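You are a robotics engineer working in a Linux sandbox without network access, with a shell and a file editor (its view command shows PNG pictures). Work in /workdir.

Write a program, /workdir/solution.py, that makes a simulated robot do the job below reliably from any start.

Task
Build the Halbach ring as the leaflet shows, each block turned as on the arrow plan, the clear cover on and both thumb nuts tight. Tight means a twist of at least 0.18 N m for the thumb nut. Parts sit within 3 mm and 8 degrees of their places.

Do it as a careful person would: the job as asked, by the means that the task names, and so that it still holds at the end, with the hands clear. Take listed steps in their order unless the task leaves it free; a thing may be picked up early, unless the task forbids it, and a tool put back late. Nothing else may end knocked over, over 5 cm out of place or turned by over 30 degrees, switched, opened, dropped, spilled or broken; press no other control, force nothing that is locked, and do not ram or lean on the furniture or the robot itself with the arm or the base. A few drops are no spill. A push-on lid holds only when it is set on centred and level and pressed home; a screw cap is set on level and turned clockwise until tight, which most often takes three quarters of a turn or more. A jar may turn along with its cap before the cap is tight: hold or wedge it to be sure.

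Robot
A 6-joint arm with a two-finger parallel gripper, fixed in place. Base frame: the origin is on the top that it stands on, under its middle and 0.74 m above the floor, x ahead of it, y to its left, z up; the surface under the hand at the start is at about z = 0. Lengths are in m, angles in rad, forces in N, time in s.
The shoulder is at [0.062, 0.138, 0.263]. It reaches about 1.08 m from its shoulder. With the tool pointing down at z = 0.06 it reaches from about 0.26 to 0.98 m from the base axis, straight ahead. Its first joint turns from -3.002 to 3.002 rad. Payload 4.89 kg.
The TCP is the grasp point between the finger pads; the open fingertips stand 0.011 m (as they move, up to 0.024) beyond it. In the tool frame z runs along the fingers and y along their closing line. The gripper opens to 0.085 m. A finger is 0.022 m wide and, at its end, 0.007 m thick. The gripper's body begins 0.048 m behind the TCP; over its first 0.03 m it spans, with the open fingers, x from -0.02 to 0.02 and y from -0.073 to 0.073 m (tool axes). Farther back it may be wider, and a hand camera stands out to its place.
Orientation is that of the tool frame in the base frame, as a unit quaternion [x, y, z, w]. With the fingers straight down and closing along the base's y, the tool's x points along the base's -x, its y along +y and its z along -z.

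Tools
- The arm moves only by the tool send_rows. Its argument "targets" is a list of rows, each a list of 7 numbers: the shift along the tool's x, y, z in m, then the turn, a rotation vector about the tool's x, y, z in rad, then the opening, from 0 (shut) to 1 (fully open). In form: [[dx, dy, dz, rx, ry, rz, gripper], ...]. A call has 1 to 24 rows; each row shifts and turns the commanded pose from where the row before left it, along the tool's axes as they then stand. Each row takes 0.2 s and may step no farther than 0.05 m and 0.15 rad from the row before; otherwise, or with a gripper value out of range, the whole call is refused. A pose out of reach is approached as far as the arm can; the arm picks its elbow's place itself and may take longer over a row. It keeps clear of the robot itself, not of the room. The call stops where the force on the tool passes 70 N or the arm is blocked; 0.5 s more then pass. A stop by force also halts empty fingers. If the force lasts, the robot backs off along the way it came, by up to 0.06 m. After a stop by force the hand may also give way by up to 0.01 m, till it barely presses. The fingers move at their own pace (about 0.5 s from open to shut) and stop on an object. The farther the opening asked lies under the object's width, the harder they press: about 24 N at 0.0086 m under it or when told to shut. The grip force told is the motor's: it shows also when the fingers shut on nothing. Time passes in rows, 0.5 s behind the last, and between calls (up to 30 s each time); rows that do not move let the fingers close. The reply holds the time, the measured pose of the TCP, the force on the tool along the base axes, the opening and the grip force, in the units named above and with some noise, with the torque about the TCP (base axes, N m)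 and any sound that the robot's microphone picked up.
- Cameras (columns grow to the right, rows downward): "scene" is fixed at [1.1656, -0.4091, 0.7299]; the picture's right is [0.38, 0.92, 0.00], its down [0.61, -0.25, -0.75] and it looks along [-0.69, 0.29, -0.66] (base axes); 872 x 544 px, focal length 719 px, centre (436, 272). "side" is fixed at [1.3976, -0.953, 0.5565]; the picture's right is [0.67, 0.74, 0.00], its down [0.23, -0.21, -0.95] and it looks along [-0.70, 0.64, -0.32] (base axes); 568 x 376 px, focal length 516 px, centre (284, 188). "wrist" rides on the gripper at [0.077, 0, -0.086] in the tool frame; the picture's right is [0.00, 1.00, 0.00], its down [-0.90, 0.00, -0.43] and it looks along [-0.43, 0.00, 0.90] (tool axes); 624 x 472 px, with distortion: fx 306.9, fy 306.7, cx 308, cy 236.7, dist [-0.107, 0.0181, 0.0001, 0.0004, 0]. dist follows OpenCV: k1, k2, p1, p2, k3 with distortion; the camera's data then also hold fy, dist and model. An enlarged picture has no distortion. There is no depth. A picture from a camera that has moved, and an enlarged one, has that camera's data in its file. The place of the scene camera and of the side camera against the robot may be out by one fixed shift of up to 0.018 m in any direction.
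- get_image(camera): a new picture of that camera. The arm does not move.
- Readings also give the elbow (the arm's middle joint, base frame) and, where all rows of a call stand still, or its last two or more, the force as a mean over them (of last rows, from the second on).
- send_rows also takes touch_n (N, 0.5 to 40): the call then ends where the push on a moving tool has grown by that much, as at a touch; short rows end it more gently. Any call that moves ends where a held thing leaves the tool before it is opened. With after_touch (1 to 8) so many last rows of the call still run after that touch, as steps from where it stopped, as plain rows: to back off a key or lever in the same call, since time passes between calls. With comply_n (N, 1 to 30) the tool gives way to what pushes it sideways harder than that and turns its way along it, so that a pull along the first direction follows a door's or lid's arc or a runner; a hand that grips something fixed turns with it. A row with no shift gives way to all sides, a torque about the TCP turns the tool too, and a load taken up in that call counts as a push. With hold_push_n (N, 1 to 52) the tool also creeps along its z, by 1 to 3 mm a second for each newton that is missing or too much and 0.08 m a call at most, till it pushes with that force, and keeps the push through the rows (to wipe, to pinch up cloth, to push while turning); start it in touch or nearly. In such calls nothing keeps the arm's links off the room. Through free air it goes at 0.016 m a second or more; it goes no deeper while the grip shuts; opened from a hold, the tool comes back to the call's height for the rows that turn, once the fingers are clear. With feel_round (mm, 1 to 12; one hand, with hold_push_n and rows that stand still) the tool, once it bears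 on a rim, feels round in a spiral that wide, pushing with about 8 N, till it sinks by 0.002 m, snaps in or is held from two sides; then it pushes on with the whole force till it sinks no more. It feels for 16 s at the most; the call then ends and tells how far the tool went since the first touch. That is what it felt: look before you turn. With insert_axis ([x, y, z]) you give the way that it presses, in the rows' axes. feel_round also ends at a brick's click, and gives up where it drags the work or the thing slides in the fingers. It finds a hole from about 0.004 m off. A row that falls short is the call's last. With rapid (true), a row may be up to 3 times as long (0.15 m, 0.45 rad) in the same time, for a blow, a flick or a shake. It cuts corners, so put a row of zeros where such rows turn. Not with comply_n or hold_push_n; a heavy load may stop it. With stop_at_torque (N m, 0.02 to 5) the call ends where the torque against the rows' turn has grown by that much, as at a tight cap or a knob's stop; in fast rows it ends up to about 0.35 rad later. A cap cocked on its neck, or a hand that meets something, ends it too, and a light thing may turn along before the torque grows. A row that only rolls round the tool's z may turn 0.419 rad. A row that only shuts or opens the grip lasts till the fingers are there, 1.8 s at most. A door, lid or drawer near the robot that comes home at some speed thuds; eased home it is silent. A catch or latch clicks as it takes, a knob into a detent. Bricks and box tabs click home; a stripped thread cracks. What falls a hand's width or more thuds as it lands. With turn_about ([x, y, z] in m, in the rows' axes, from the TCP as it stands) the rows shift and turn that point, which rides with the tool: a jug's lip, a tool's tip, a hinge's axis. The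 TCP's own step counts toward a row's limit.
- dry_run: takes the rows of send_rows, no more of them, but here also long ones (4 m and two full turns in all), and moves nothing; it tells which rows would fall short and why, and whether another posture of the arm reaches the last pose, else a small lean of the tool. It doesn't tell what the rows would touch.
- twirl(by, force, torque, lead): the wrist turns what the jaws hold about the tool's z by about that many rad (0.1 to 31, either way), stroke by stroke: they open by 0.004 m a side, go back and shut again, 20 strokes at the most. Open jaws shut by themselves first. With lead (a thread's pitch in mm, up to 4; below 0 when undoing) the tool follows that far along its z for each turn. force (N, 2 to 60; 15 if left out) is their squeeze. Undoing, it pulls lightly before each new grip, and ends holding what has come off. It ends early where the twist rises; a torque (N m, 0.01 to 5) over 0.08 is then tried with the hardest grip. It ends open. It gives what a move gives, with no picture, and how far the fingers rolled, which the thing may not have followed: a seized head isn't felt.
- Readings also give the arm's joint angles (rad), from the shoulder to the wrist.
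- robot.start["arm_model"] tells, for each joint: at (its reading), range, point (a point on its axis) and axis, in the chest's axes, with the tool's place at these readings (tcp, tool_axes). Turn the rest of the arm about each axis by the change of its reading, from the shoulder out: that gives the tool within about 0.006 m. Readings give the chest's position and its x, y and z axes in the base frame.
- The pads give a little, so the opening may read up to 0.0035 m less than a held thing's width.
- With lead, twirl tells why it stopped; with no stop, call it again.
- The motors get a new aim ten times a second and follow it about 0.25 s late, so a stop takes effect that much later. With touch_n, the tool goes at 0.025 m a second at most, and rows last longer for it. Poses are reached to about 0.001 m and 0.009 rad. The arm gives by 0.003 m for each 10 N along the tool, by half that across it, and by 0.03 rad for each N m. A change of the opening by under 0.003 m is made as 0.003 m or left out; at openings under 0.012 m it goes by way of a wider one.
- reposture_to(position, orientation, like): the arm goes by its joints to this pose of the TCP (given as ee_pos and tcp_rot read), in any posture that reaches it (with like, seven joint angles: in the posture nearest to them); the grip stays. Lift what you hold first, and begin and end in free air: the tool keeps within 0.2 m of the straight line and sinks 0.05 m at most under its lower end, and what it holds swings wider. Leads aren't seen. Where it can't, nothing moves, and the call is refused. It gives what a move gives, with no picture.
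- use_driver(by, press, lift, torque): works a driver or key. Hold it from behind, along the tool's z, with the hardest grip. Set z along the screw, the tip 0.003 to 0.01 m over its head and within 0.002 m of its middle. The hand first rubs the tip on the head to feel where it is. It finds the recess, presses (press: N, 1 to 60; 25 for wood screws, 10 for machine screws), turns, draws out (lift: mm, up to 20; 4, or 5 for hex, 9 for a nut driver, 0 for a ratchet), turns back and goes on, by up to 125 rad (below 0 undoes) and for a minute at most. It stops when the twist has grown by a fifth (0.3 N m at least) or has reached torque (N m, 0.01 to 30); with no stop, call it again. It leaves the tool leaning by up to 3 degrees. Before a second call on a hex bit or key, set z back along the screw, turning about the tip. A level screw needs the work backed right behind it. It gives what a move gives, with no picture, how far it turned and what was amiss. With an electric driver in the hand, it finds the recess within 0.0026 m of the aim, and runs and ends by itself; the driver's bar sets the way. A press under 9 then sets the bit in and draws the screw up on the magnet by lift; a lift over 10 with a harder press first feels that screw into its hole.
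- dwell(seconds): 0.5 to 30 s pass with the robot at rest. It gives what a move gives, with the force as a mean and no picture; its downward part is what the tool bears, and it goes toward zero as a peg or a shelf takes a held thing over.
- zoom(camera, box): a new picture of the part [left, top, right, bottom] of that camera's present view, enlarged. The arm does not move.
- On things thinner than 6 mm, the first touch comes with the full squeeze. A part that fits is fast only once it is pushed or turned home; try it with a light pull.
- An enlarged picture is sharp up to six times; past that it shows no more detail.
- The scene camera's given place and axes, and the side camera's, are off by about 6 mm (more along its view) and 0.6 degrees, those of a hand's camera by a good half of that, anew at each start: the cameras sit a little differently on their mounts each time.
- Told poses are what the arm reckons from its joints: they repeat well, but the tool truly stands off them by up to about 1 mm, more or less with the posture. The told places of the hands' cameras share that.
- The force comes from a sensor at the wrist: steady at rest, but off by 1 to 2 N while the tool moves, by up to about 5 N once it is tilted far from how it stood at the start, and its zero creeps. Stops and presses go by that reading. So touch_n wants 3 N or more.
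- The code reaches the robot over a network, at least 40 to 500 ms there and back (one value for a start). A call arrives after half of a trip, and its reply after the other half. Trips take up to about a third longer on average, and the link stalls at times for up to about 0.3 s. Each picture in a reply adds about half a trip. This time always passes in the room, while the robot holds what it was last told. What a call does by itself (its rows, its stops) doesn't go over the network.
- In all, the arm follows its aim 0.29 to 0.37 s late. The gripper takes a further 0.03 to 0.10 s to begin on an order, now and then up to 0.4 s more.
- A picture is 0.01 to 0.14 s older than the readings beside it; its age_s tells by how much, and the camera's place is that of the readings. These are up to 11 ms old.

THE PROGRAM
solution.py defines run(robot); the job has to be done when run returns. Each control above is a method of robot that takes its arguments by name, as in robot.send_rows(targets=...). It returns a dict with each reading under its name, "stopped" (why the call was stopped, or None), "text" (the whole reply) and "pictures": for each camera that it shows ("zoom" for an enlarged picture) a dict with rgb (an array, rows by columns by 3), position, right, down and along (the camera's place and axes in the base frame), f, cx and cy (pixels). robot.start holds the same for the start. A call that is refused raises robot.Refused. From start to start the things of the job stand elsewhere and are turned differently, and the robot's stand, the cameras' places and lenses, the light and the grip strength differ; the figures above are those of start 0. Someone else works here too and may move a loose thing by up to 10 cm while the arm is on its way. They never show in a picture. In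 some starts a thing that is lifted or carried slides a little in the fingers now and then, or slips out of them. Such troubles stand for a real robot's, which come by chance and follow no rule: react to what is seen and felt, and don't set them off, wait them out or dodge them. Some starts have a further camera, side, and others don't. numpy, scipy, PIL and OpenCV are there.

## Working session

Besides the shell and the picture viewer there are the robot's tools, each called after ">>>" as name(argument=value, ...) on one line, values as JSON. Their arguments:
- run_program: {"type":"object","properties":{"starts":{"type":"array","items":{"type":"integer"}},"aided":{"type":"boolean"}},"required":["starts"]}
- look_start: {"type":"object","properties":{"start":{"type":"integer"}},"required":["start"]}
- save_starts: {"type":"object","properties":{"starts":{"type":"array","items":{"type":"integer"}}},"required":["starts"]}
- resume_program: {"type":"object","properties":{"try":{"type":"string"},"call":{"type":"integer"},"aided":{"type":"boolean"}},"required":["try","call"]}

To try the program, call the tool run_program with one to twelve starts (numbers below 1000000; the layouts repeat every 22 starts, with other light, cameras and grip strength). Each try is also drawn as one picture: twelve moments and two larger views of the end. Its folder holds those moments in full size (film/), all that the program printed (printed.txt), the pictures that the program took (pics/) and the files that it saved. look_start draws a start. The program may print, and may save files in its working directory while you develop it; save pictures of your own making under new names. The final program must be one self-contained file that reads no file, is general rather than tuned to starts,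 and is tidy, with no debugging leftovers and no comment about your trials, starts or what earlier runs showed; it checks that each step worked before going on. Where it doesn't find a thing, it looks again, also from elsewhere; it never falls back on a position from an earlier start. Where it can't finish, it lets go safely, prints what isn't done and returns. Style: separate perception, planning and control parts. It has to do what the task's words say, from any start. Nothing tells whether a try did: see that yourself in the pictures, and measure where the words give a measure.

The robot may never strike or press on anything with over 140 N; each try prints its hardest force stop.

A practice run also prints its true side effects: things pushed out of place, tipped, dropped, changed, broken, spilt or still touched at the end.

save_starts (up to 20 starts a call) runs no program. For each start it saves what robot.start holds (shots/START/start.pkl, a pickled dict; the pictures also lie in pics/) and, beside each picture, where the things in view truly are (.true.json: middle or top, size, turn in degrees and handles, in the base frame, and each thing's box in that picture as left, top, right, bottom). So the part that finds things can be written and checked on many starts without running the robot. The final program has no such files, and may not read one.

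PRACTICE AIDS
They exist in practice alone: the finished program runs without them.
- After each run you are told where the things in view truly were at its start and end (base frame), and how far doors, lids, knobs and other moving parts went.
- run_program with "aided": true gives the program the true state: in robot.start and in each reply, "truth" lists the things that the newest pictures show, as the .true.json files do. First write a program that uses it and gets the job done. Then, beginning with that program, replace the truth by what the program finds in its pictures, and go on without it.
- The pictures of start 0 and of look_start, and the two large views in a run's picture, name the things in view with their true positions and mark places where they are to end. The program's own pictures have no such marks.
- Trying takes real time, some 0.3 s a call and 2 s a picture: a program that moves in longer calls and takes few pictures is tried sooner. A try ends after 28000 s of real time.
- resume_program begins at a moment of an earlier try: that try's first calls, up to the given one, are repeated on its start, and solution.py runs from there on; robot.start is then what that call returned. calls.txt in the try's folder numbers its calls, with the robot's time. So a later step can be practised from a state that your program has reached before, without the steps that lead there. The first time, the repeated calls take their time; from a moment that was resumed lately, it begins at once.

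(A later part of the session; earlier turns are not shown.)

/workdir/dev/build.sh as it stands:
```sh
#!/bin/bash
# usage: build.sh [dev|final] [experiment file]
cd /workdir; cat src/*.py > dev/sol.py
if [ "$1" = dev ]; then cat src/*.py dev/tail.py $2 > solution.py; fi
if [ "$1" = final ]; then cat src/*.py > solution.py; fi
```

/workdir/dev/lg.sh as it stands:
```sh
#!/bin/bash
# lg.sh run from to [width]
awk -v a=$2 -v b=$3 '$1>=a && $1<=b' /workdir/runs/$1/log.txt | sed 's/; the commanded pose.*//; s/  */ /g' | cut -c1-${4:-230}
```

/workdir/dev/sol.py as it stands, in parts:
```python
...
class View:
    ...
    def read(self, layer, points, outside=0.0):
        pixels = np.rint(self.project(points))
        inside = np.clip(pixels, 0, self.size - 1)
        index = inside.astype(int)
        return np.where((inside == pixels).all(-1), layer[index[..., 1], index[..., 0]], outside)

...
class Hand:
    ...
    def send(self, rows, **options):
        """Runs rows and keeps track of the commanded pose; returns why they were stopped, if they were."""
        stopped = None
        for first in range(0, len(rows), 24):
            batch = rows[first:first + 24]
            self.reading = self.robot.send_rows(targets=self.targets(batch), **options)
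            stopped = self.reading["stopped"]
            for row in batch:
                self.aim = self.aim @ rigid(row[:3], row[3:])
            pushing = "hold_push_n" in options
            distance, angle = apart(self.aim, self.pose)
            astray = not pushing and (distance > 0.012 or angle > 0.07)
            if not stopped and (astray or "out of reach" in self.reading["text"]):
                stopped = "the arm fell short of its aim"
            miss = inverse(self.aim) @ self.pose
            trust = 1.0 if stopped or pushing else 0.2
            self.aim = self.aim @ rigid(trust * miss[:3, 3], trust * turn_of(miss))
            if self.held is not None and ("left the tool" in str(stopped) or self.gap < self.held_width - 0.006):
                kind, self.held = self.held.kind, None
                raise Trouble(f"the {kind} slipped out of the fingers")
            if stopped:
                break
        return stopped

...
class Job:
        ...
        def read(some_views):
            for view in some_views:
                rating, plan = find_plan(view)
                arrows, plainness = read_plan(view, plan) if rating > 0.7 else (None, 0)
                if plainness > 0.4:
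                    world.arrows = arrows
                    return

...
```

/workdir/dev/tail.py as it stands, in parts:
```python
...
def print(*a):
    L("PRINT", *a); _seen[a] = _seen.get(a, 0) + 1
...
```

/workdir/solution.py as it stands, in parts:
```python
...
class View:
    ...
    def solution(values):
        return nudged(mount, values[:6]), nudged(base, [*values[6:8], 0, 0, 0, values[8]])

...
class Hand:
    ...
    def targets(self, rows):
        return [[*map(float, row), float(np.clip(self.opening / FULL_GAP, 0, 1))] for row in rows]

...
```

```bash
cd /workdir; dev/lg.sh 048_start42 296 360 150 | grep -v "zoom\|base fit\|track_base" | sed 's/stopped in row/SR/; s/send_rows/s/' | cut -c1-135
```

```text
296 408 36 s 16 {'hold_push_n': 4, 'stop_at_torque': 0.12} [317.6 135.5 82.8] q7 2.90 F [-3.1, -0.5, 1.5] Tz 0.03 gap 0.0255 43.7 
297 409 36 s 2 {'touch_n': 4.0} [317.6 135.5 82.8] q7 2.90 F [-0.7, -0.4, 1.0] Tz -0.01 gap 0.0255 43.5 SR 2: the force on the too
297 409 36 start_thread -> True
297 409 36 > tighten 1
298 410 36 s 1 [318.6 135.3 82.8] q7 2.90 F [0.3, -0.2, 1.2] Tz 0.02 gap 0.0357 0.1 
299 414 36 s 14 [318.6 136.3 82.7] q7 -2.83 F [-0.1, -0.1, 1.1] Tz 0.02 gap 0.0357 0.0 
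300 415 36 s 1 [318.4 136.1 83.5] q7 -2.83 F [-0.1, 0.0, 0.6] Tz 0.02 gap 0.0357 0.1 
301 417 36 s 1 [318.3 135.7 83.6] q7 -2.83 F [-1.9, -3.5, 2.5] Tz 0.03 gap 0.0258 43.5 
302 421 36 s 14 {'stop_at_torque': 0.12} [318.4 136.3 82.6] q7 2.77 F [0.6, -4.6, -1.1] Tz 0.0 gap 0.0258 43.1 
303 424 36 s 1 [318.3 136.4 81.5] q7 2.77 F [0.2, 0.0, 0.4] Tz 0.02 gap 0.0357 0.1 
304 427 36 s 14 [318.5 137.1 83.2] q7 -2.82 F [0.2, 0.1, 0.8] Tz 0.01 gap 0.0357 0.0 
305 428 36 s 1 [318.5 137.1 83.2] q7 -2.81 F [0.3, 0.1, 0.7] Tz 0.01 gap 0.0357 0.0 
306 430 36 s 1 [318.2 136.1 82.8] q7 -2.81 F [-1.0, -3.6, 2.7] Tz 0.0 gap 0.0255 43.7 
307 434 36 s 14 {'stop_at_torque': 0.12} [318.3 136.1 82.1] q7 2.78 F [0.8, -0.1, 0.3] Tz -0.02 gap 0.0255 44.0 
308 436 36 s 1 [318.2 136.3 82.7] q7 2.78 F [0.3, 0.0, 0.5] Tz 0.01 gap 0.0357 0.1 
309 440 36 s 14 [318.3 136.7 82.4] q7 -2.82 F [0.1, 0.0, 0.5] Tz 0.01 gap 0.0357 0.1 
310 441 36 s 1 [318.3 136.7 82.4] q7 -2.81 F [0.1, -0.1, 0.7] Tz 0.01 gap 0.0357 0.0 
311 442 36 s 1 [318. 136.2 81.9] q7 -2.81 F [-0.9, -2.3, 3.2] Tz -0.01 gap 0.0255 39.7 
312 448 36 s 14 {'stop_at_torque': 0.12} [317.9 136.5 80.8] q7 2.78 F [2.0, 0.1, -1.7] Tz 0.0 gap 0.0255 39.6 
313 450 36 s 1 [318. 136.3 79.8] q7 2.78 F [-0.1, -0.1, 1.1] Tz 0.01 gap 0.0357 0.0 
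314 454 36 s 14 [317.6 136.8 81.5] q7 -2.82 F [-0.1, -0.6, 0.9] Tz 0.0 gap 0.0357 0.0 
315 455 36 s 1 [317.7 136.8 81.1] q7 -2.82 F [0.4, -0.3, 0.8] Tz 0.0 gap 0.0357 0.1 
316 456 36 s 1 [318.1 136.4 80.8] q7 -2.82 F [-1.6, -1.6, 1.2] Tz -0.02 gap 0.0255 43.6 
317 461 36 s 14 {'stop_at_torque': 0.12} [318. 136.6 79.9] q7 2.78 F [0.5, -0.8, -3.7] Tz -0.01 gap 0.0255 44.0 
318 463 36 s 1 [318.2 136.5 80.8] q7 2.78 F [-0.2, -0.1, 0.7] Tz 0.01 gap 0.035 0.0 
319 467 36 s 14 [318.3 136.8 81. ] q7 -2.82 F [0.0, 0.0, 0.7] Tz 0.01 gap 0.035 0.0 
320 468 36 s 1 [318.3 136.8 80. ] q7 -2.82 F [-0.2, -0.2, 0.7] Tz 0.02 gap 0.035 0.0 
321 469 36 s 1 [318.3 136.3 80.2] q7 -2.82 F [-0.1, -0.2, 0.7] Tz 0.03 gap 0.0258 43.6 
322 474 36 s 14 {'stop_at_torque': 0.12} [318.1 136.7 79.3] q7 2.79 F [0.9, -0.2, -0.4] Tz 0.0 gap 0.0258 43.8 
323 476 36 s 1 [318.2 136.8 80.3] q7 2.79 F [-0.1, -0.3, 0.9] Tz 0.0 gap 0.035 0.2 
324 479 36 s 14 [317.9 136.8 79.8] q7 -2.82 F [0.1, 0.1, 1.0] Tz 0.0 gap 0.035 0.0 
325 481 36 s 1 [318. 136.7 79. ] q7 -2.82 F [0.6, 0.0, 0.5] Tz 0.0 gap 0.035 0.1 
326 482 36 s 1 [317.8 136.3 78.9] q7 -2.82 F [0.0, 0.3, 1.1] Tz -0.02 gap 0.0258 43.9 
327 485 36 s 14 {'stop_at_torque': 0.12} [317.4 136.6 78.2] q7 1.58 F [-0.7, 0.3, 0.7] Tz -0.35 gap 0.0255 43.5 SR 13: the torque 
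328 487 36 s 1 [317.4 136.6 78.2] q7 1.57 F [0.0, 0.1, 0.6] Tz 0.0 gap 0.0357 0.1 
329 490 36 s 11 [317.4 136.9 77.8] q7 -2.83 F [0.1, 0.0, 0.8] Tz 0.01 gap 0.0357 0.0 
330 491 36 s 1 [318.6 136.6 77.9] q7 -2.83 F [-0.1, 0.0, 0.9] Tz 0.01 gap 0.0357 0.0 
331 492 36 s 1 [318.2 136. 77.3] q7 -2.82 F [4.4, -0.2, -6.6] Tz -0.09 gap 0.0258 43.5 
332 493 36 s 24 {'stop_at_torque': 0.195} [317.2 136.5 76. ] q7 -2.77 F [0.0, -1.7, -3.7] Tz -0.2 gap 0.0255 43.9 SR 3: the torque
333 496 36 s 17 [314.3 136.1 77.4] q7 -2.77 F [-5.8, -0.6, 0.9] Tz -0.28 gap 0.0251 42.9 SR 1: the force on the tool passed its li
333 496 36 PRINT Setback: a turn was stopped: SR 1: the force on the tool passed its limit at 70 N (the readings are from after the sto
333 496 36 > recover 
334 499 36 s 1 [310.5 136.8 74.4] q7 -2.75 F [0.2, -0.1, 1.2] Tz 0.0 gap 0.035 0.0 SR 1: the force on the tool passed its limit at
336 500 36 s 2 [310.5 137.4 150. ] q7 -2.75 F [0.4, 0.0, 0.4] Tz -0.01 gap 0.0346 0.1 
338 502 36 s 3 [342.7 124.7 240.5] q7 -2.78 F [0.1, 0.0, 0.4] Tz 0.0 gap 0.0851 0.1 
339 502 36 > locate_base 
341 504 36 s 3 [409.7 132.8 170.1] q7 -2.75 F [-0.1, 0.1, 1.4] Tz -0.01 gap 0.0851 0.0 
342 504 36 find_base -> (0.8309 [405.3 139.1 0.0 y178.3 t0.0])
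342 504 36 locate_base -> 
342 504 36 map n(156,-265)
342 504 36 map n(156,-265)
342 504 36 > fit nut
342 504 36 > return_to_nut 1
342 504 36 > locate_base 
344 506 36 s 1 [400.8 139.1 170.2] q7 -2.73 F [0.4, -0.5, 0.9] Tz 0.0 gap 0.0851 0.1 
345 506 36 locate_base -> 
347 508 36 s 3 [308.1 140.9 110. ] q7 -2.83 F [0.4, 0.2, 1.0] Tz 0.0 gap 0.0399 0.0 
348 511 36 s 8 {'touch_n': 4.0} [308.2 140.8 80.8] q7 -2.82 F [-0.1, 0.2, 1.0] Tz 0.0 gap 0.0399 0.0 
348 511 36 > tighten 1
349 512 37 s 1 [308.3 140.8 80.8] q7 -2.82 F [0.0, 0.2, 1.1] Tz 0.0 gap 0.035 0.1 
350 513 37 s 1 [308.3 140.8 80.8] q7 -2.82 F [-0.1, 0.4, 1.1] Tz 0.0 gap 0.035 0.1 
351 514 37 s 1 [308.3 140.7 83. ] q7 -2.82 F [0.2, 0.1, 0.6] Tz 0.01 gap 0.035 0.2 
352 516 37 s 1 [307.5 139.5 82.8] q7 -2.81 F [-3.0, -3.6, 1.0] Tz -0.07 gap 0.0255 43.0 
353 517 37 s 14 {'stop_at_torque': 0.12} [307.1 139.6 83. ] q7 -2.77 F [0.8, -0.2, 0.8] Tz -0.24 gap 0.0255 42.4 SR 2: the torque 
354 518 37 s 1 [307.1 139.6 82.9] q7 -2.77 F [0.6, -0.1, 0.9] Tz 0.0 gap 0.0357 0.1 
355 519 37 s 1 [307.1 139.6 82.9] q7 -2.83 F [0.2, 0.0, 0.9] Tz 0.0 gap 0.0357 0.0 
356 520 37 s 1 [308.2 140.6 82.8] q7 -2.82 F [-0.2, -0.2, 0.9] Tz 0.01 gap 0.0357 0.1 
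357 521 37 s 1 [308.3 139.5 82.6] q7 -2.83 F [-1.3, -3.2, 0.8] Tz 0.04 gap 0.0255 43.7 
358 523 37 s 24 {'stop_at_torque': 0.195} [308.6 139.3 82.7] q7 -2.80 F [-0.3, 0.7, 0.8] Tz -0.17 gap 0.0255 43.3 SR 3: the torque
359 527 37 s 17 [308.5 139.7 82.4] q7 -0.82 F [0.9, -0.3, 0.4] Tz 0.23 gap 0.0258 44.1 
360 528 37 s 1 [308.5 139.7 82.4] q7 -0.81 F [0.2, 0.1, 1.0] Tz 0.0 gap 0.0357 0.1 
```

```bash
cd /workdir; cat > tmp/q4.py <<'E'
import re, glob, numpy as np
np.set_printoptions(suppress=True, precision=2, linewidth=200)
rows=[]
for d in sorted(glob.glob('/workdir/runs/0[234]*_*')):
    try: s=open(d+'/log.txt').read()
    except: continue
    for m in re.finditer(r'press_home  \[(\S+) (\S+) (\S+) y.*\n.*feel_round.*?\[\s*(\S+)\s+(\S+)\s+(\S+?)\s*\] q7 (\S+) .*gap (\S+) (\S+) (.*)', s):
        g=m.groups()
        if float(g[7])>0.025: continue
        x,y,z,X,Y,Zz=map(float,g[:6])
        if Zz-z>4: continue
        rows.append((np.hypot(x-60,y), Zz-z, float(g[8]), 'passed' in g[9]))
a=np.array(rows,float)
for lo,hi in zip((250,310,330,350,380,420,480,540),(310,330,350,380,420,480,540,700)):
    k=(a[:,0]>=lo)&(a[:,0]<hi)
    print(lo,hi,k.sum(),np.percentile(a[k,1],(0,10,50,90)) if k.any() else '', 'stops',a[k,3].sum())
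E
python3 tmp/q4.py
```

```text
250 310 1 [-2.1 -2.1 -2.1 -2.1] stops 0.0
310 330 11 [-3.8 -3.5 -1.4 -0.1] stops 3.0
330 350 3 [-1.4 -1.4 -1.4 -1. ] stops 0.0
350 380 27 [-1.9  -1.34 -0.2   1.6 ] stops 0.0
380 420 67 [-1.6  -1.3  -0.4   1.68] stops 0.0
420 480 150 [-1.7  -1.4  -0.55  1.6 ] stops 0.0
480 540 151 [-1.7 -1.3 -0.2  1.5] stops 0.0
540 700 61 [-2.  -1.4 -0.4  1.5] stops 0.0
```

```bash
cd /workdir; mkdir -p tmp/src_048 && cp src/*.py tmp/src_048/; awk 'length>120' src/*.py; grep -n "SHUT_GAP\|BORE_DEPTH\|BORE_PLAY\|SLIDE_LIMIT" src/*.py
```

```text
(no output)
```

>>> run_program(starts=[110,111,112,113,114,115,116,117,118,119,120,121], aided=true)

```text
start 110: the program ran to its end; ended at 663 s after 406 calls; force stops 0; side effects: none; picture: runs/049_start110/film.png
truly, at the start (base frame, m): ring base middle [0.508, -0.068, 0.029], turned -2.0 degrees; arrow block middle [0.268, -0.042, 0.016], turned 6.0 degrees; arrow block middle [0.343, -0.048, 0.016], turned 134.0 degrees; arrow block middle [0.587, -0.218, 0.016], turned 119.0 degrees; arrow block middle [0.153, -0.29, 0.016], turned 95.0 degrees; arrow block middle [0.208, -0.176, 0.016], turned -148.0 degrees; arrow block middle [0.357, -0.246, 0.016], turned 81.0 degrees; arrow block middle [0.334, 0.022, 0.016], turned -94.0 degrees; arrow block middle [0.359, -0.127, 0.016], turned 66.0 degrees; clear cover middle [0.73, -0.045, 0.014], turned 90.0 degrees; thumb nut middle [0.844, -0.018, 0.008], turned 150.0 degrees; thumb nut middle [0.595, -0.277, 0.008], turned -162.0 degrees
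truly, at the end (base frame, m): ring base middle [0.508, -0.067, 0.029], turned -2.0 degrees; arrow block middle [0.51, -0.002, 0.03], turned -2.0 degrees; arrow block middle [0.452, -0.055, 0.03], turned 178.0 degrees; arrow block middle [0.546, -0.099, 0.03], turned 87.0 degrees; arrow block middle [0.549, -0.019, 0.03], turned -92.0 degrees; arrow block middle [0.564, -0.059, 0.03], turned 178.0 degrees; arrow block middle [0.506, -0.113, 0.03], turned -2.0 degrees; arrow block middle [0.466, -0.096, 0.03], turned -92.0 degrees; arrow block middle [0.47, -0.016, 0.03], turned 88.0 degrees; clear cover middle [0.508, -0.057, 0.06], turned -2.0 degrees; thumb nut middle [0.602, -0.061, 0.059], turned 129.0 degrees; thumb nut middle [0.414, -0.053, 0.059], turned 19.0 degrees; leaflet middle [0.684, 0.199, 0.133], turned -5.0 degrees; arrow plan middle [0.276, 0.2, 0.133], turned 0.0 degrees
1x the fingers closed to 0.010 m, which is not the block's width. | 1x The ring is built and both nuts are tight.
JUDGE blocks ok 8/8 worst [1.6 1. ] cover [0.3] nuts [(0.8, 0.059), (0.8, 0.059)]

start 111: the program ran to its end; ended at 612 s after 382 calls; force stops 0; side effects: none; picture: runs/049_start111/film.png
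truly, at the start (base frame, m): ring base middle [0.202, 0.403, 0.029], turned 77.0 degrees; arrow block middle [0.345, 0.641, 0.016], turned 85.0 degrees; arrow block middle [0.252, 0.719, 0.016], turned 19.0 degrees; arrow block middle [0.201, 0.605, 0.016], turned -77.0 degrees; arrow block middle [0.367, 0.346, 0.016], turned 108.0 degrees; arrow block middle [0.316, 0.563, 0.016], turned -174.0 degrees; arrow block middle [0.272, 0.617, 0.016], turned -9.0 degrees; arrow block middle [-0.008, 0.527, 0.016], turned 101.0 degrees; arrow block middle [0.429, 0.36, 0.016], turned 6.0 degrees; clear cover middle [0.343, 0.094, 0.014], turned 81.0 degrees; thumb nut middle [0.223, 0.131, 0.008], turned -171.0 degrees; thumb nut middle [0.209, -0.109, 0.008], turned 143.0 degrees
truly, at the end (base frame, m): ring base middle [0.202, 0.403, 0.029], turned 77.0 degrees; arrow block middle [0.247, 0.393, 0.03], turned 77.0 degrees; arrow block middle [0.18, 0.351, 0.03], turned -104.0 degrees; arrow block middle [0.205, 0.46, 0.03], turned -103.0 degrees; arrow block middle [0.24, 0.435, 0.03], turned 167.0 degrees; arrow block middle [0.145, 0.376, 0.03], turned 167.0 degrees; arrow block middle [0.137, 0.419, 0.03], turned 77.0 degrees; arrow block middle [0.163, 0.453, 0.03], turned -13.0 degrees; arrow block middle [0.222, 0.358, 0.03], turned -13.0 degrees; clear cover middle [0.192, 0.405, 0.06], turned 77.0 degrees; thumb nut middle [0.171, 0.314, 0.059], turned 1.0 degrees; thumb nut middle [0.214, 0.497, 0.059], turned -85.0 degrees; arrow plan middle [0.535, 0.587, 0.133], turned -80.0 degrees
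1x The ring is built and both nuts are tight.
JUDGE blocks ok 8/8 worst [1.3 1. ] cover [0.4] nuts [(0.4, 0.059), (0.6, 0.059)]

start 112: the program ran to its end; ended at 587 s after 411 calls; force stops 0; side effects: none; picture: runs/049_start112/film.png
truly, at the start (base frame, m): ring base middle [0.27, -0.504, 0.029], turned -90.0 degrees; arrow block middle [-0.001, -0.368, 0.016], turned -86.0 degrees; arrow block middle [0.18, -0.126, 0.016], turned 51.0 degrees; arrow block middle [0.232, -0.263, 0.016], turned 136.0 degrees; arrow block middle [0.346, -0.311, 0.016], turned -17.0 degrees; arrow block middle [0.076, -0.468, 0.016], turned 164.0 degrees; arrow block middle [0.366, -0.247, 0.016], turned 61.0 degrees; arrow block middle [0.081, -0.29, 0.016], turned 76.0 degrees; arrow block middle [0.233, -0.191, 0.016], turned 170.0 degrees; clear cover middle [0.209, -0.779, 0.014], turned 3.0 degrees; thumb nut middle [0.114, -0.658, 0.008], turned 124.0 degrees; thumb nut middle [0.084, -0.516, 0.008], turned -86.0 degrees; arrow plan middle [0.504, -0.232, 0.133], turned -90.0 degrees
truly, at the end (base frame, m): ring base middle [0.27, -0.504, 0.029], turned -90.0 degrees; arrow block middle [0.223, -0.505, 0.03], turned -90.0 degrees; arrow block middle [0.28, -0.56, 0.03], turned 89.0 degrees; arrow block middle [0.24, -0.545, 0.03], turned 0.0 degrees; arrow block middle [0.319, -0.465, 0.03], turned 0.0 degrees; arrow block middle [0.24, -0.465, 0.03], turned -179.0 degrees; arrow block middle [0.279, -0.448, 0.03], turned 90.0 degrees; arrow block middle [0.32, -0.544, 0.03], turned -179.0 degrees; arrow block middle [0.336, -0.505, 0.03], turned -90.0 degrees; clear cover middle [0.28, -0.505, 0.06], turned 90.0 degrees; thumb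 nut middle [0.28, -0.598, 0.059], turned 99.0 degrees; thumb nut middle [0.279, -0.41, 0.059], turned -66.0 degrees; leaflet middle [0.502, -0.69, 0.133], turned -92.0 degrees
1x The ring is built and both nuts are tight.
JUDGE blocks ok 8/8 worst [1.5 1. ] cover [1.0] nuts [(0.0, 0.059), (1.0, 0.059)]

start 113: the program ran to its end; ended at 499 s after 359 calls; force stops 0; side effects: none; picture: runs/049_start113/film.png
truly, at the start (base frame, m): ring base middle [0.436, 0.228, 0.029], turned 117.0 degrees; arrow block middle [0.707, 0.205, 0.016], turned -26.0 degrees; arrow block middle [0.581, 0.319, 0.016], turned -23.0 degrees; arrow block middle [0.671, 0.282, 0.016], turned -15.0 degrees; arrow block middle [0.537, 0.539, 0.016], turned -97.0 degrees; arrow block middle [0.71, 0.348, 0.016], turned 119.0 degrees; arrow block middle [0.613, 0.054, 0.016], turned 99.0 degrees; arrow block middle [0.758, 0.188, 0.016], turned 95.0 degrees; arrow block middle [0.789, 0.421, 0.016], turned -124.0 degrees; clear cover middle [0.337, -0.078, 0.014], turned -45.0 degrees; thumb nut middle [0.29, -0.212, 0.008], turned 109.0 degrees; thumb nut middle [0.237, 0.086, 0.008], turned 89.0 degrees; arrow plan middle [0.831, 0.068, 0.133], turned -139.0 degrees
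truly, at the end (base frame, m): ring base middle [0.435, 0.228, 0.029], turned 117.0 degrees; arrow block middle [0.479, 0.207, 0.03], turned 27.0 degrees; arrow block middle [0.452, 0.174, 0.03], turned -63.0 degrees; arrow block middle [0.401, 0.274, 0.03], turned -63.0 degrees; arrow block middle [0.409, 0.171, 0.03], turned -153.0 degrees; arrow block middle [0.376, 0.198, 0.03], turned 118.0 degrees; arrow block middle [0.476, 0.249, 0.03], turned 117.0 degrees; arrow block middle [0.373, 0.241, 0.03], turned 27.0 degrees; arrow block middle [0.443, 0.277, 0.03], turned -154.0 degrees; clear cover middle [0.426, 0.223, 0.06], turned -63.0 degrees; thumb nut middle [0.384, 0.308, 0.059], turned 0.0 degrees; thumb nut middle [0.469, 0.14, 0.059], turned -171.0 degrees; arrow plan middle [0.831, 0.068, 0.133], turned -139.0 degrees; leaflet middle [0.55, -0.244, 0.133], turned -133.0 degrees
1x The ring is built and both nuts are tight.
JUDGE blocks ok 8/8 worst [0.9 1. ] cover [0.5] nuts [(1.0, 0.059), (0.4, 0.059)]

start 114: the program ran to its end; ended at 588 s after 460 calls; force stops 0; side effects: none; picture: runs/049_start114/film.png
truly, at the start (base frame, m): ring base middle [0.511, 0.13, 0.029], turned -141.0 degrees; arrow block middle [0.692, 0.32, 0.016], turned -151.0 degrees; arrow block middle [0.628, 0.336, 0.016], turned 166.0 degrees; arrow block middle [0.459, 0.316, 0.016], turned 93.0 degrees; arrow block middle [0.679, 0.26, 0.016], turned -171.0 degrees; arrow block middle [0.473, 0.395, 0.016], turned -127.0 degrees; arrow block middle [0.758, 0.368, 0.016], turned 163.0 degrees; arrow block middle [0.403, 0.013, 0.016], turned -177.0 degrees; arrow block middle [0.718, 0.409, 0.016], turned 103.0 degrees; clear cover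 middle [0.349, -0.093, 0.014], turned -43.0 degrees; thumb nut middle [0.211, -0.135, 0.008], turned -92.0 degrees; thumb nut middle [0.337, 0.187, 0.008], turned 31.0 degrees; arrow plan middle [0.872, 0.119, 0.133], turned -155.0 degrees; leaflet middle [0.525, -0.262, 0.133], turned -134.0 degrees
truly, at the end (base frame, m): ring base middle [0.511, 0.13, 0.029], turned -141.0 degrees; arrow block middle [0.523, 0.177, 0.03], turned 130.0 degrees; arrow block middle [0.511, 0.067, 0.03], turned 129.0 degrees; arrow block middle [0.561, 0.157, 0.03], turned 39.0 degrees; arrow block middle [0.482, 0.165, 0.03], turned -141.0 degrees; arrow block middle [0.461, 0.127, 0.03], turned -51.0 degrees; arrow block middle [0.573, 0.116, 0.03], turned -51.0 degrees; arrow block middle [0.553, 0.078, 0.03], turned -141.0 degrees; arrow block middle [0.473, 0.087, 0.03], turned 39.0 degrees; clear cover middle [0.518, 0.122, 0.06], turned 39.0 degrees; thumb nut middle [0.59, 0.181, 0.059], turned -22.0 degrees; thumb nut middle [0.444, 0.063, 0.059], turned -2.0 degrees; arrow plan middle [0.872, 0.119, 0.133], turned -155.0 degrees
2x the block slipped out of the fingers. | 1x the block has slid too far in the fingers. | 1x The ring is built and both nuts are tight.
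JUDGE blocks ok 8/8 worst [1.2 1. ] cover [0.7] nuts [(0.5, 0.059), (0.3, 0.059)]

start 115: the program ran to its end; ended at 549 s after 368 calls; force stops 0; side effects: none; picture: runs/049_start115/film.png
truly, at the start (base frame, m): ring base middle [0.477, -0.149, 0.029], turned 15.0 degrees; arrow block middle [0.671, -0.292, 0.016], turned -180.0 degrees; arrow block middle [0.741, -0.142, 0.016], turned -108.0 degrees; arrow block middle [0.68, -0.159, 0.016], turned 39.0 degrees; arrow block middle [0.431, -0.382, 0.016], turned -58.0 degrees; arrow block middle [0.64, -0.36, 0.016], turned 133.0 degrees; arrow block middle [0.482, -0.308, 0.016], turned -37.0 degrees; arrow block middle [0.693, -0.217, 0.016], turned -1.0 degrees; arrow block middle [0.848, -0.375, 0.016], turned -94.0 degrees; clear cover middle [0.183, -0.299, 0.014], turned -86.0 degrees; thumb nut middle [0.264, -0.115, 0.008], turned 145.0 degrees; thumb nut middle [0.331, -0.332, 0.008], turned 27.0 degrees
truly, at the end (base frame, m): ring base middle [0.476, -0.149, 0.029], turned 15.0 degrees; arrow block middle [0.528, -0.125, 0.03], turned -165.0 degrees; arrow block middle [0.425, -0.112, 0.03], turned 105.0 degrees; arrow block middle [0.459, -0.086, 0.03], turned 15.0 degrees; arrow block middle [0.446, -0.188, 0.03], turned -75.0 degrees; arrow block middle [0.523, -0.167, 0.03], turned 105.0 degrees; arrow block middle [0.488, -0.194, 0.03], turned 15.0 degrees; arrow block middle [0.501, -0.091, 0.03], turned -75.0 degrees; arrow block middle [0.42, -0.154, 0.03], turned -165.0 degrees; clear cover middle [0.473, -0.139, 0.06], turned 15.0 degrees; thumb nut middle [0.383, -0.164, 0.059], turned -100.0 degrees; thumb nut middle [0.564, -0.115, 0.059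], turned 115.0 degrees; leaflet middle [0.221, -0.555, 0.133], turned 177.0 degrees
1x the fingers closed to 0.008 m, which is not the block's width. | 1x The ring is built and both nuts are tight.
JUDGE blocks ok 8/8 worst [1.1 0. ] cover [0.5] nuts [(0.5, 0.059), (0.2, 0.059)]

start 116: the program ran to its end; ended at 743 s after 487 calls; force stops 0; side effects: none; picture: runs/049_start116/film.png
truly, at the start (base frame, m): ring base middle [0.457, -0.291, 0.029], turned 82.0 degrees; arrow block middle [0.615, -0.315, 0.016], turned -96.0 degrees; arrow block middle [0.681, -0.191, 0.016], turned -78.0 degrees; arrow block middle [0.751, -0.222, 0.016], turned 156.0 degrees; arrow block middle [0.82, -0.382, 0.016], turned -96.0 degrees; arrow block middle [0.448, -0.105, 0.016], turned -171.0 degrees; arrow block middle [0.661, -0.357, 0.016], turned -71.0 degrees; arrow block middle [0.607, -0.15, 0.016], turned -77.0 degrees; arrow block middle [0.625, -0.071, 0.016], turned -53.0 degrees; clear cover middle [0.217, -0.256, 0.014], turned -92.0 degrees; thumb nut middle [0.394, -0.076, 0.008], turned -161.0 degrees; thumb nut middle [0.08, -0.398, 0.008], turned 128.0 degrees; leaflet middle [0.244, -0.547, 0.133], turned 179.0 degrees
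truly, at the end (base frame, m): ring base middle [0.457, -0.29, 0.029], turned 82.0 degrees; arrow block middle [0.454, -0.233, 0.03], turned -98.0 degrees; arrow block middle [0.492, -0.255, 0.03], turned 172.0 degrees; arrow block middle [0.502, -0.296, 0.03], turned 82.0 degrees; arrow block middle [0.438, -0.345, 0.03], turned -98.0 degrees; arrow block middle [0.402, -0.323, 0.03], turned 172.0 degrees; arrow block middle [0.391, -0.282, 0.03], turned 82.0 degrees; arrow block middle [0.48, -0.334, 0.03], turned -8.0 degrees; arrow block middle [0.413, -0.245, 0.03], turned -8.0 degrees; clear cover middle [0.447, -0.289, 0.06], turned -98.0 degrees; thumb nut middle [0.46, -0.196, 0.059], turned -180.0 degrees; thumb nut middle [0.434, -0.382, 0.059], turned -157.0 degrees; leaflet middle [0.244, -0.547, 0.133], turned 179.0 degrees; arrow plan middle [0.736, -0.539, 0.133], turned -177.0 degrees
2x the block slipped out of the fingers. | 1x the fingers closed to 0.009 m, which is not the block's width. | 1x the nut slipped out of the fingers. | 1x The ring is built and both nuts are tight.
JUDGE blocks ok 8/8 worst [1.6 0. ] cover [0.4] nuts [(0.5, 0.059), (0.3, 0.059)]

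start 117: the program ran to its end; ended at 580 s after 385 calls; force stops 0; side effects: none; picture: runs/049_start117/film.png
truly, at the start (base frame, m): ring base middle [0.488, -0.204, 0.029], turned -174.0 degrees; arrow block middle [0.751, -0.162, 0.016], turned -25.0 degrees; arrow block middle [0.899, -0.068, 0.016], turned -20.0 degrees; arrow block middle [0.734, -0.241, 0.016], turned 132.0 degrees; arrow block middle [0.732, -0.011, 0.016], turned 117.0 degrees; arrow block middle [0.665, -0.33, 0.016], turned 82.0 degrees; arrow block middle [0.69, -0.282, 0.016], turned -53.0 degrees; arrow block middle [0.803, -0.087, 0.016], turned -166.0 degrees; arrow block middle [0.644, -0.22, 0.016], turned 102.0 degrees; clear cover middle [0.27, -0.255, 0.014], turned -90.0 degrees; thumb nut middle [0.134, -0.231, 0.008], turned 25.0 degrees; thumb nut middle [0.103, -0.302, 0.008], turned 172.0 degrees
truly, at the end (base frame, m): ring base middle [0.487, -0.204, 0.029], turned -175.0 degrees; arrow block middle [0.444, -0.178, 0.03], turned -85.0 degrees; arrow block middle [0.543, -0.209, 0.03], turned 5.0 degrees; arrow block middle [0.482, -0.158, 0.03], turned -175.0 degrees; arrow block middle [0.493, -0.269, 0.03], turned -175.0 degrees; arrow block middle [0.523, -0.171, 0.03], turned 95.0 degrees; arrow block middle [0.531, -0.249, 0.03], turned -85.0 degrees; arrow block middle [0.432, -0.219, 0.03], turned 6.0 degrees; arrow block middle [0.453, -0.257, 0.03], turned 95.0 degrees; clear cover middle [0.488, -0.213, 0.06], turned 5.0 degrees; thumb nut middle [0.581, -0.205, 0.059], turned 125.0 degrees; thumb nut middle [0.394, -0.223, 0.059], turned -64.0 degrees; leaflet middle [0.301, -0.504, 0.133], turned 177.0 degrees
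1x the fingers closed to 0.008 m, which is not the block's width. | 1x The ring is built and both nuts are tight.
JUDGE blocks ok 8/8 worst [1.1 1. ] cover [1.0] nuts [(0.9, 0.059), (0.9, 0.059)]

start 118: the program ran to its end; ended at 616 s after 416 calls; force stops 0; side effects: none; picture: runs/049_start118/film.png
truly, at the start (base frame, m): ring base middle [0.538, -0.163, 0.029], turned 172.0 degrees; arrow block middle [0.78, 0.048, 0.016], turned -100.0 degrees; arrow block middle [0.527, 0.025, 0.016], turned -70.0 degrees; arrow block middle [0.652, 0.091, 0.016], turned 62.0 degrees; arrow block middle [0.394, -0.312, 0.016], turned -131.0 degrees; arrow block middle [0.541, -0.323, 0.016], turned -68.0 degrees; arrow block middle [0.861, -0.11, 0.016], turned 81.0 degrees; arrow block middle [0.699, -0.164, 0.016], turned 69.0 degrees; arrow block middle [0.754, -0.122, 0.016], turned 56.0 degrees; clear cover middle [0.288, -0.152, 0.014], turned -69.0 degrees; thumb nut middle [0.145, -0.23, 0.008], turned -143.0 degrees; thumb nut middle [0.078, -0.283, 0.008], turned 134.0 degrees
truly, at the end (base frame, m): ring base middle [0.538, -0.163, 0.029], turned 172.0 degrees; arrow block middle [0.481, -0.165, 0.03], turned -9.0 degrees; arrow block middle [0.529, -0.229, 0.03], turned 172.0 degrees; arrow block middle [0.591, -0.181, 0.03], turned -9.0 degrees; arrow block middle [0.57, -0.218, 0.03], turned -99.0 degrees; arrow block middle [0.503, -0.128, 0.03], turned -99.0 degrees; arrow block middle [0.544, -0.117, 0.03], turned 172.0 degrees; arrow block middle [0.581, -0.139, 0.03], turned 82.0 degrees; arrow block middle [0.492, -0.206, 0.03], turned 81.0 degrees; clear cover middle [0.537, -0.173, 0.06], turned -9.0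 degrees; thumb nut middle [0.443, -0.159, 0.059], turned 56.0 degrees; thumb nut middle [0.629, -0.187, 0.059], turned -161.0 degrees; arrow plan middle [0.811, -0.44, 0.133], turned -177.0 degrees; leaflet middle [0.321, -0.471, 0.133], turned -179.0 degrees
1x the nut slipped out of the fingers. | 1x The ring is built and both nuts are tight.
JUDGE blocks ok 8/8 worst [1.1 1. ] cover [0.4] nuts [(1.0, 0.059), (1.2, 0.059)]

start 119: the program ran to its end; ended at 572 s after 396 calls; force stops 0; side effects: none; picture: runs/049_start119/film.png
truly, at the start (base frame, m): ring base middle [0.488, 0.092, 0.029], turned -136.0 degrees; arrow block middle [0.671, 0.144, 0.016], turned -86.0 degrees; arrow block middle [0.632, 0.255, 0.016], turned 104.0 degrees; arrow block middle [0.672, 0.291, 0.016], turned 102.0 degrees; arrow block middle [0.714, 0.268, 0.016], turned -70.0 degrees; arrow block middle [0.466, 0.283, 0.016], turned 86.0 degrees; arrow block middle [0.537, 0.254, 0.016], turned -19.0 degrees; arrow block middle [0.416, 0.229, 0.016], turned 106.0 degrees; arrow block middle [0.578, 0.399, 0.016], turned -124.0 degrees; clear cover middle [0.344, -0.085, 0.014], turned -44.0 degrees; thumb nut middle [0.174, -0.139, 0.008], turned 176.0 degrees; thumb nut middle [0.253, -0.163, 0.008], turned 129.0 degrees; leaflet middle [0.506, -0.268, 0.133], turned -135.0 degrees; arrow plan middle [0.85, 0.074, 0.133], turned -137.0 degrees
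truly, at the end (base frame, m): ring base middle [0.487, 0.092, 0.029], turned -136.0 degrees; arrow block middle [0.533, 0.045, 0.03], turned -136.0 degrees; arrow block middle [0.495, 0.141, 0.03], turned 135.0 degrees; arrow block middle [0.535, 0.124, 0.03], turned 44.0 degrees; arrow block middle [0.455, 0.126, 0.03], turned -136.0 degrees; arrow block middle [0.438, 0.086, 0.03], turned -46.0 degrees; arrow block middle [0.55, 0.084, 0.03], turned -46.0 degrees; arrow block middle [0.493, 0.029, 0.03], turned 134.0 degrees; arrow block middle [0.454, 0.046, 0.03], turned 44.0 degrees; clear cover middle [0.494, 0.084, 0.06], turned 44.0 degrees; thumb nut middle [0.427, 0.02, 0.059], turned -53.0 degrees; thumb nut middle [0.562, 0.15, 0.059], turned -4.0 degrees; leaflet middle [0.506, -0.268, 0.133], turned -135.0 degrees
1x the fingers closed to 0.010 m, which is not the block's width. | 1x The ring is built and both nuts are tight.
JUDGE blocks ok 8/8 worst [0.9 1. ] cover [0.8] nuts [(0.8, 0.059), (0.4, 0.059)]

start 120: the program ran to its end; ended at 621 s after 364 calls; force stops 0; side effects: none; picture: runs/049_start120/film.png
truly, at the start (base frame, m): ring base middle [0.473, -0.248, 0.029], turned -180.0 degrees; arrow block middle [0.486, -0.029, 0.016], turned -145.0 degrees; arrow block middle [0.868, -0.313, 0.016], turned -47.0 degrees; arrow block middle [0.706, -0.048, 0.016], turned 8.0 degrees; arrow block middle [0.642, -0.099, 0.016], turned 158.0 degrees; arrow block middle [0.82, -0.1, 0.016], turned -7.0 degrees; arrow block middle [0.641, -0.301, 0.016], turned 154.0 degrees; arrow block middle [0.702, -0.378, 0.016], turned -129.0 degrees; arrow block middle [0.861, -0.174, 0.016], turned -19.0 degrees;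 clear cover middle [0.242, -0.212, 0.014], turned -93.0 degrees; thumb nut middle [0.365, -0.045, 0.008], turned 136.0 degrees; thumb nut middle [0.11, -0.332, 0.008], turned 97.0 degrees
truly, at the end (base frame, m): ring base middle [0.473, -0.248, 0.029], turned -180.0 degrees; arrow block middle [0.513, -0.297, 0.03], turned -90.0 degrees; arrow block middle [0.433, -0.298, 0.03], turned 90.0 degrees; arrow block middle [0.417, -0.258, 0.03], turned 0.0 degrees; arrow block middle [0.512, -0.219, 0.03], turned 90.0 degrees; arrow block middle [0.529, -0.258, 0.03], turned 0.0 degrees; arrow block middle [0.473, -0.203, 0.03], turned -180.0 degrees; arrow block middle [0.473, -0.315, 0.03], turned -180.0 degrees; arrow block middle [0.433, -0.219, 0.03], turned -90.0 degrees; clear cover middle [0.473, -0.258, 0.06], turned 0.0 degrees; thumb nut middle [0.379, -0.258, 0.059], turned 97.0 degrees; thumb nut middle [0.567, -0.258, 0.059], turned 147.0 degrees; arrow plan middle [0.688, -0.51, 0.133], turned -179.0 degrees; leaflet middle [0.279, -0.514, 0.133], turned 179.0 degrees
1x The ring is built and both nuts are tight.
JUDGE blocks ok 8/8 worst [1. 0.] cover [0.0] nuts [(0.0, 0.059), (0.0, 0.059)]

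start 121: the program ran to its end; ended at 556 s after 373 calls; force stops 0; side effects: none; picture: runs/049_start121/film.png
truly, at the start (base frame, m): ring base middle [0.524, 0.134, 0.029], turned -134.0 degrees; arrow block middle [0.695, 0.24, 0.016], turned -55.0 degrees; arrow block middle [0.497, 0.48, 0.016], turned -101.0 degrees; arrow block middle [0.586, 0.371, 0.016], turned -114.0 degrees; arrow block middle [0.578, 0.303, 0.016], turned 121.0 degrees; arrow block middle [0.722, 0.289, 0.016], turned -17.0 degrees; arrow block middle [0.657, 0.364, 0.016], turned 128.0 degrees; arrow block middle [0.687, 0.451, 0.016], turned -19.0 degrees; arrow block middle [0.49, 0.332, 0.016], turned -1.0 degrees; clear cover middle [0.331, -0.033, 0.014], turned -29.0 degrees; thumb nut middle [0.342, 0.198, 0.008], turned -5.0 degrees; thumb nut middle [0.21, -0.148, 0.008], turned 127.0 degrees
truly, at the end (base frame, m): ring base middle [0.523, 0.134, 0.029], turned -134.0 degrees; arrow block middle [0.586, 0.129, 0.03], turned -44.0 degrees; arrow block middle [0.492, 0.086, 0.03], turned 47.0 degrees; arrow block middle [0.532, 0.072, 0.03], turned 137.0 degrees; arrow block middle [0.529, 0.183, 0.03], turned 137.0 degrees; arrow block middle [0.571, 0.088, 0.03], turned -134.0 degrees; arrow block middle [0.49, 0.166, 0.03], turned -133.0 degrees; arrow block middle [0.569, 0.168, 0.03], turned 47.0 degrees; arrow block middle [0.474, 0.126, 0.03], turned -43.0 degrees; clear cover middle [0.53, 0.127, 0.06], turned 46.0 degrees; thumb nut middle [0.466, 0.059, 0.059], turned -49.0 degrees; thumb nut middle [0.595, 0.196, 0.059], turned -120.0 degrees; arrow plan middle [0.903, 0.095, 0.133], turned -137.0 degrees; leaflet middle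 [0.574, -0.224, 0.133], turned -138.0 degrees
1x The ring is built and both nuts are tight.
JUDGE blocks ok 8/8 worst [1.3 1. ] cover [0.2] nuts [(1.2, 0.059), (1.4, 0.059)]
```

```bash
cd /workdir; dev/build.sh final; md5sum solution.py; wc -l solution.py; awk 'length>120' solution.py; grep -n -i "truth\|open(\|pickle\|debug\|start [0-9]\|trial\|earlier\|layout\|TODO" solution.py; grep -n "^\s*#" solution.py | grep -v "====" | cut -c1-150; cat > tmp/unused.py <<'E'
import ast,re
s=open('/workdir/solution.py').read(); t=ast.parse(s)
names=set()
for n in ast.walk(t):
    if isinstance(n,(ast.FunctionDef,ast.ClassDef)): names.add(n.name)
for n in t.body:
    if isinstance(n,ast.Assign):
        for x in ast.walk(n.targets[0]):
            if isinstance(x,ast.Name): names.add(x.id)
print([n for n in names if len(re.findall(r'\b'+n+r'\b',s))<2])
E
python3 tmp/unused.py
```

```text
cc7b7c1deef250dcab6800846bbd22a8  solution.py
2345 solution.py
939:def measure_loose(view, part, earlier, bench):
942:    Where the picture does not tell which way up the part is, the earlier pose decides.
951:        rating = support(view, kind, pose, share) + 0.04 * (pose[:3, 2] @ earlier[:3, 2] > 0.8)
968:    starts = either_way_up(kind, part.pose) + [earlier]
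17:# Measures and geometry
23:# The ring base. Its frame lies on the table under the ring, with y away from the stripe.
33:# A block's and a nut's frame lie in their middle; a block's arrow points along its x, a nut's collar is below.
40:# The cover's frame lies in the middle of its underside, with its holes on x.
44:# A board's frame lies in the middle of its foot, with x to the reader's right.
253:# Perception
408:# ---- Edge models: rows of a point, the edge's direction there and the normal of its face ----
537:# ---- The base and the two boards: flat prints, matched by their colours ----
670:# ---- Blocks and nuts: solids, matched by the colours of their skin ----
848:# ---- The cover: a faint blue tint inside its outline ----
921:# ---- Close measurements ----
1013:# Planning
1016:# The arm: where its first axis stands, its link lengths, and how far its last joint may roll.
1023:# A nut is not carried over the cover's open hub, from where it could not be fetched back.
1026:# A base that stands too near to the arm is towed away by one of its posts, but only a little.
1538:# Control
1689:    # ---- Moving about ----
1752:    # ---- Survey ----
1874:    # ---- Keeping the map up to date ----
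1950:    # ---- Taking and setting down ----
2087:    # ---- Fitting ----
2207:    # ---- Thumb nuts ----
2274:    # ---- The whole job ----
['run']
```

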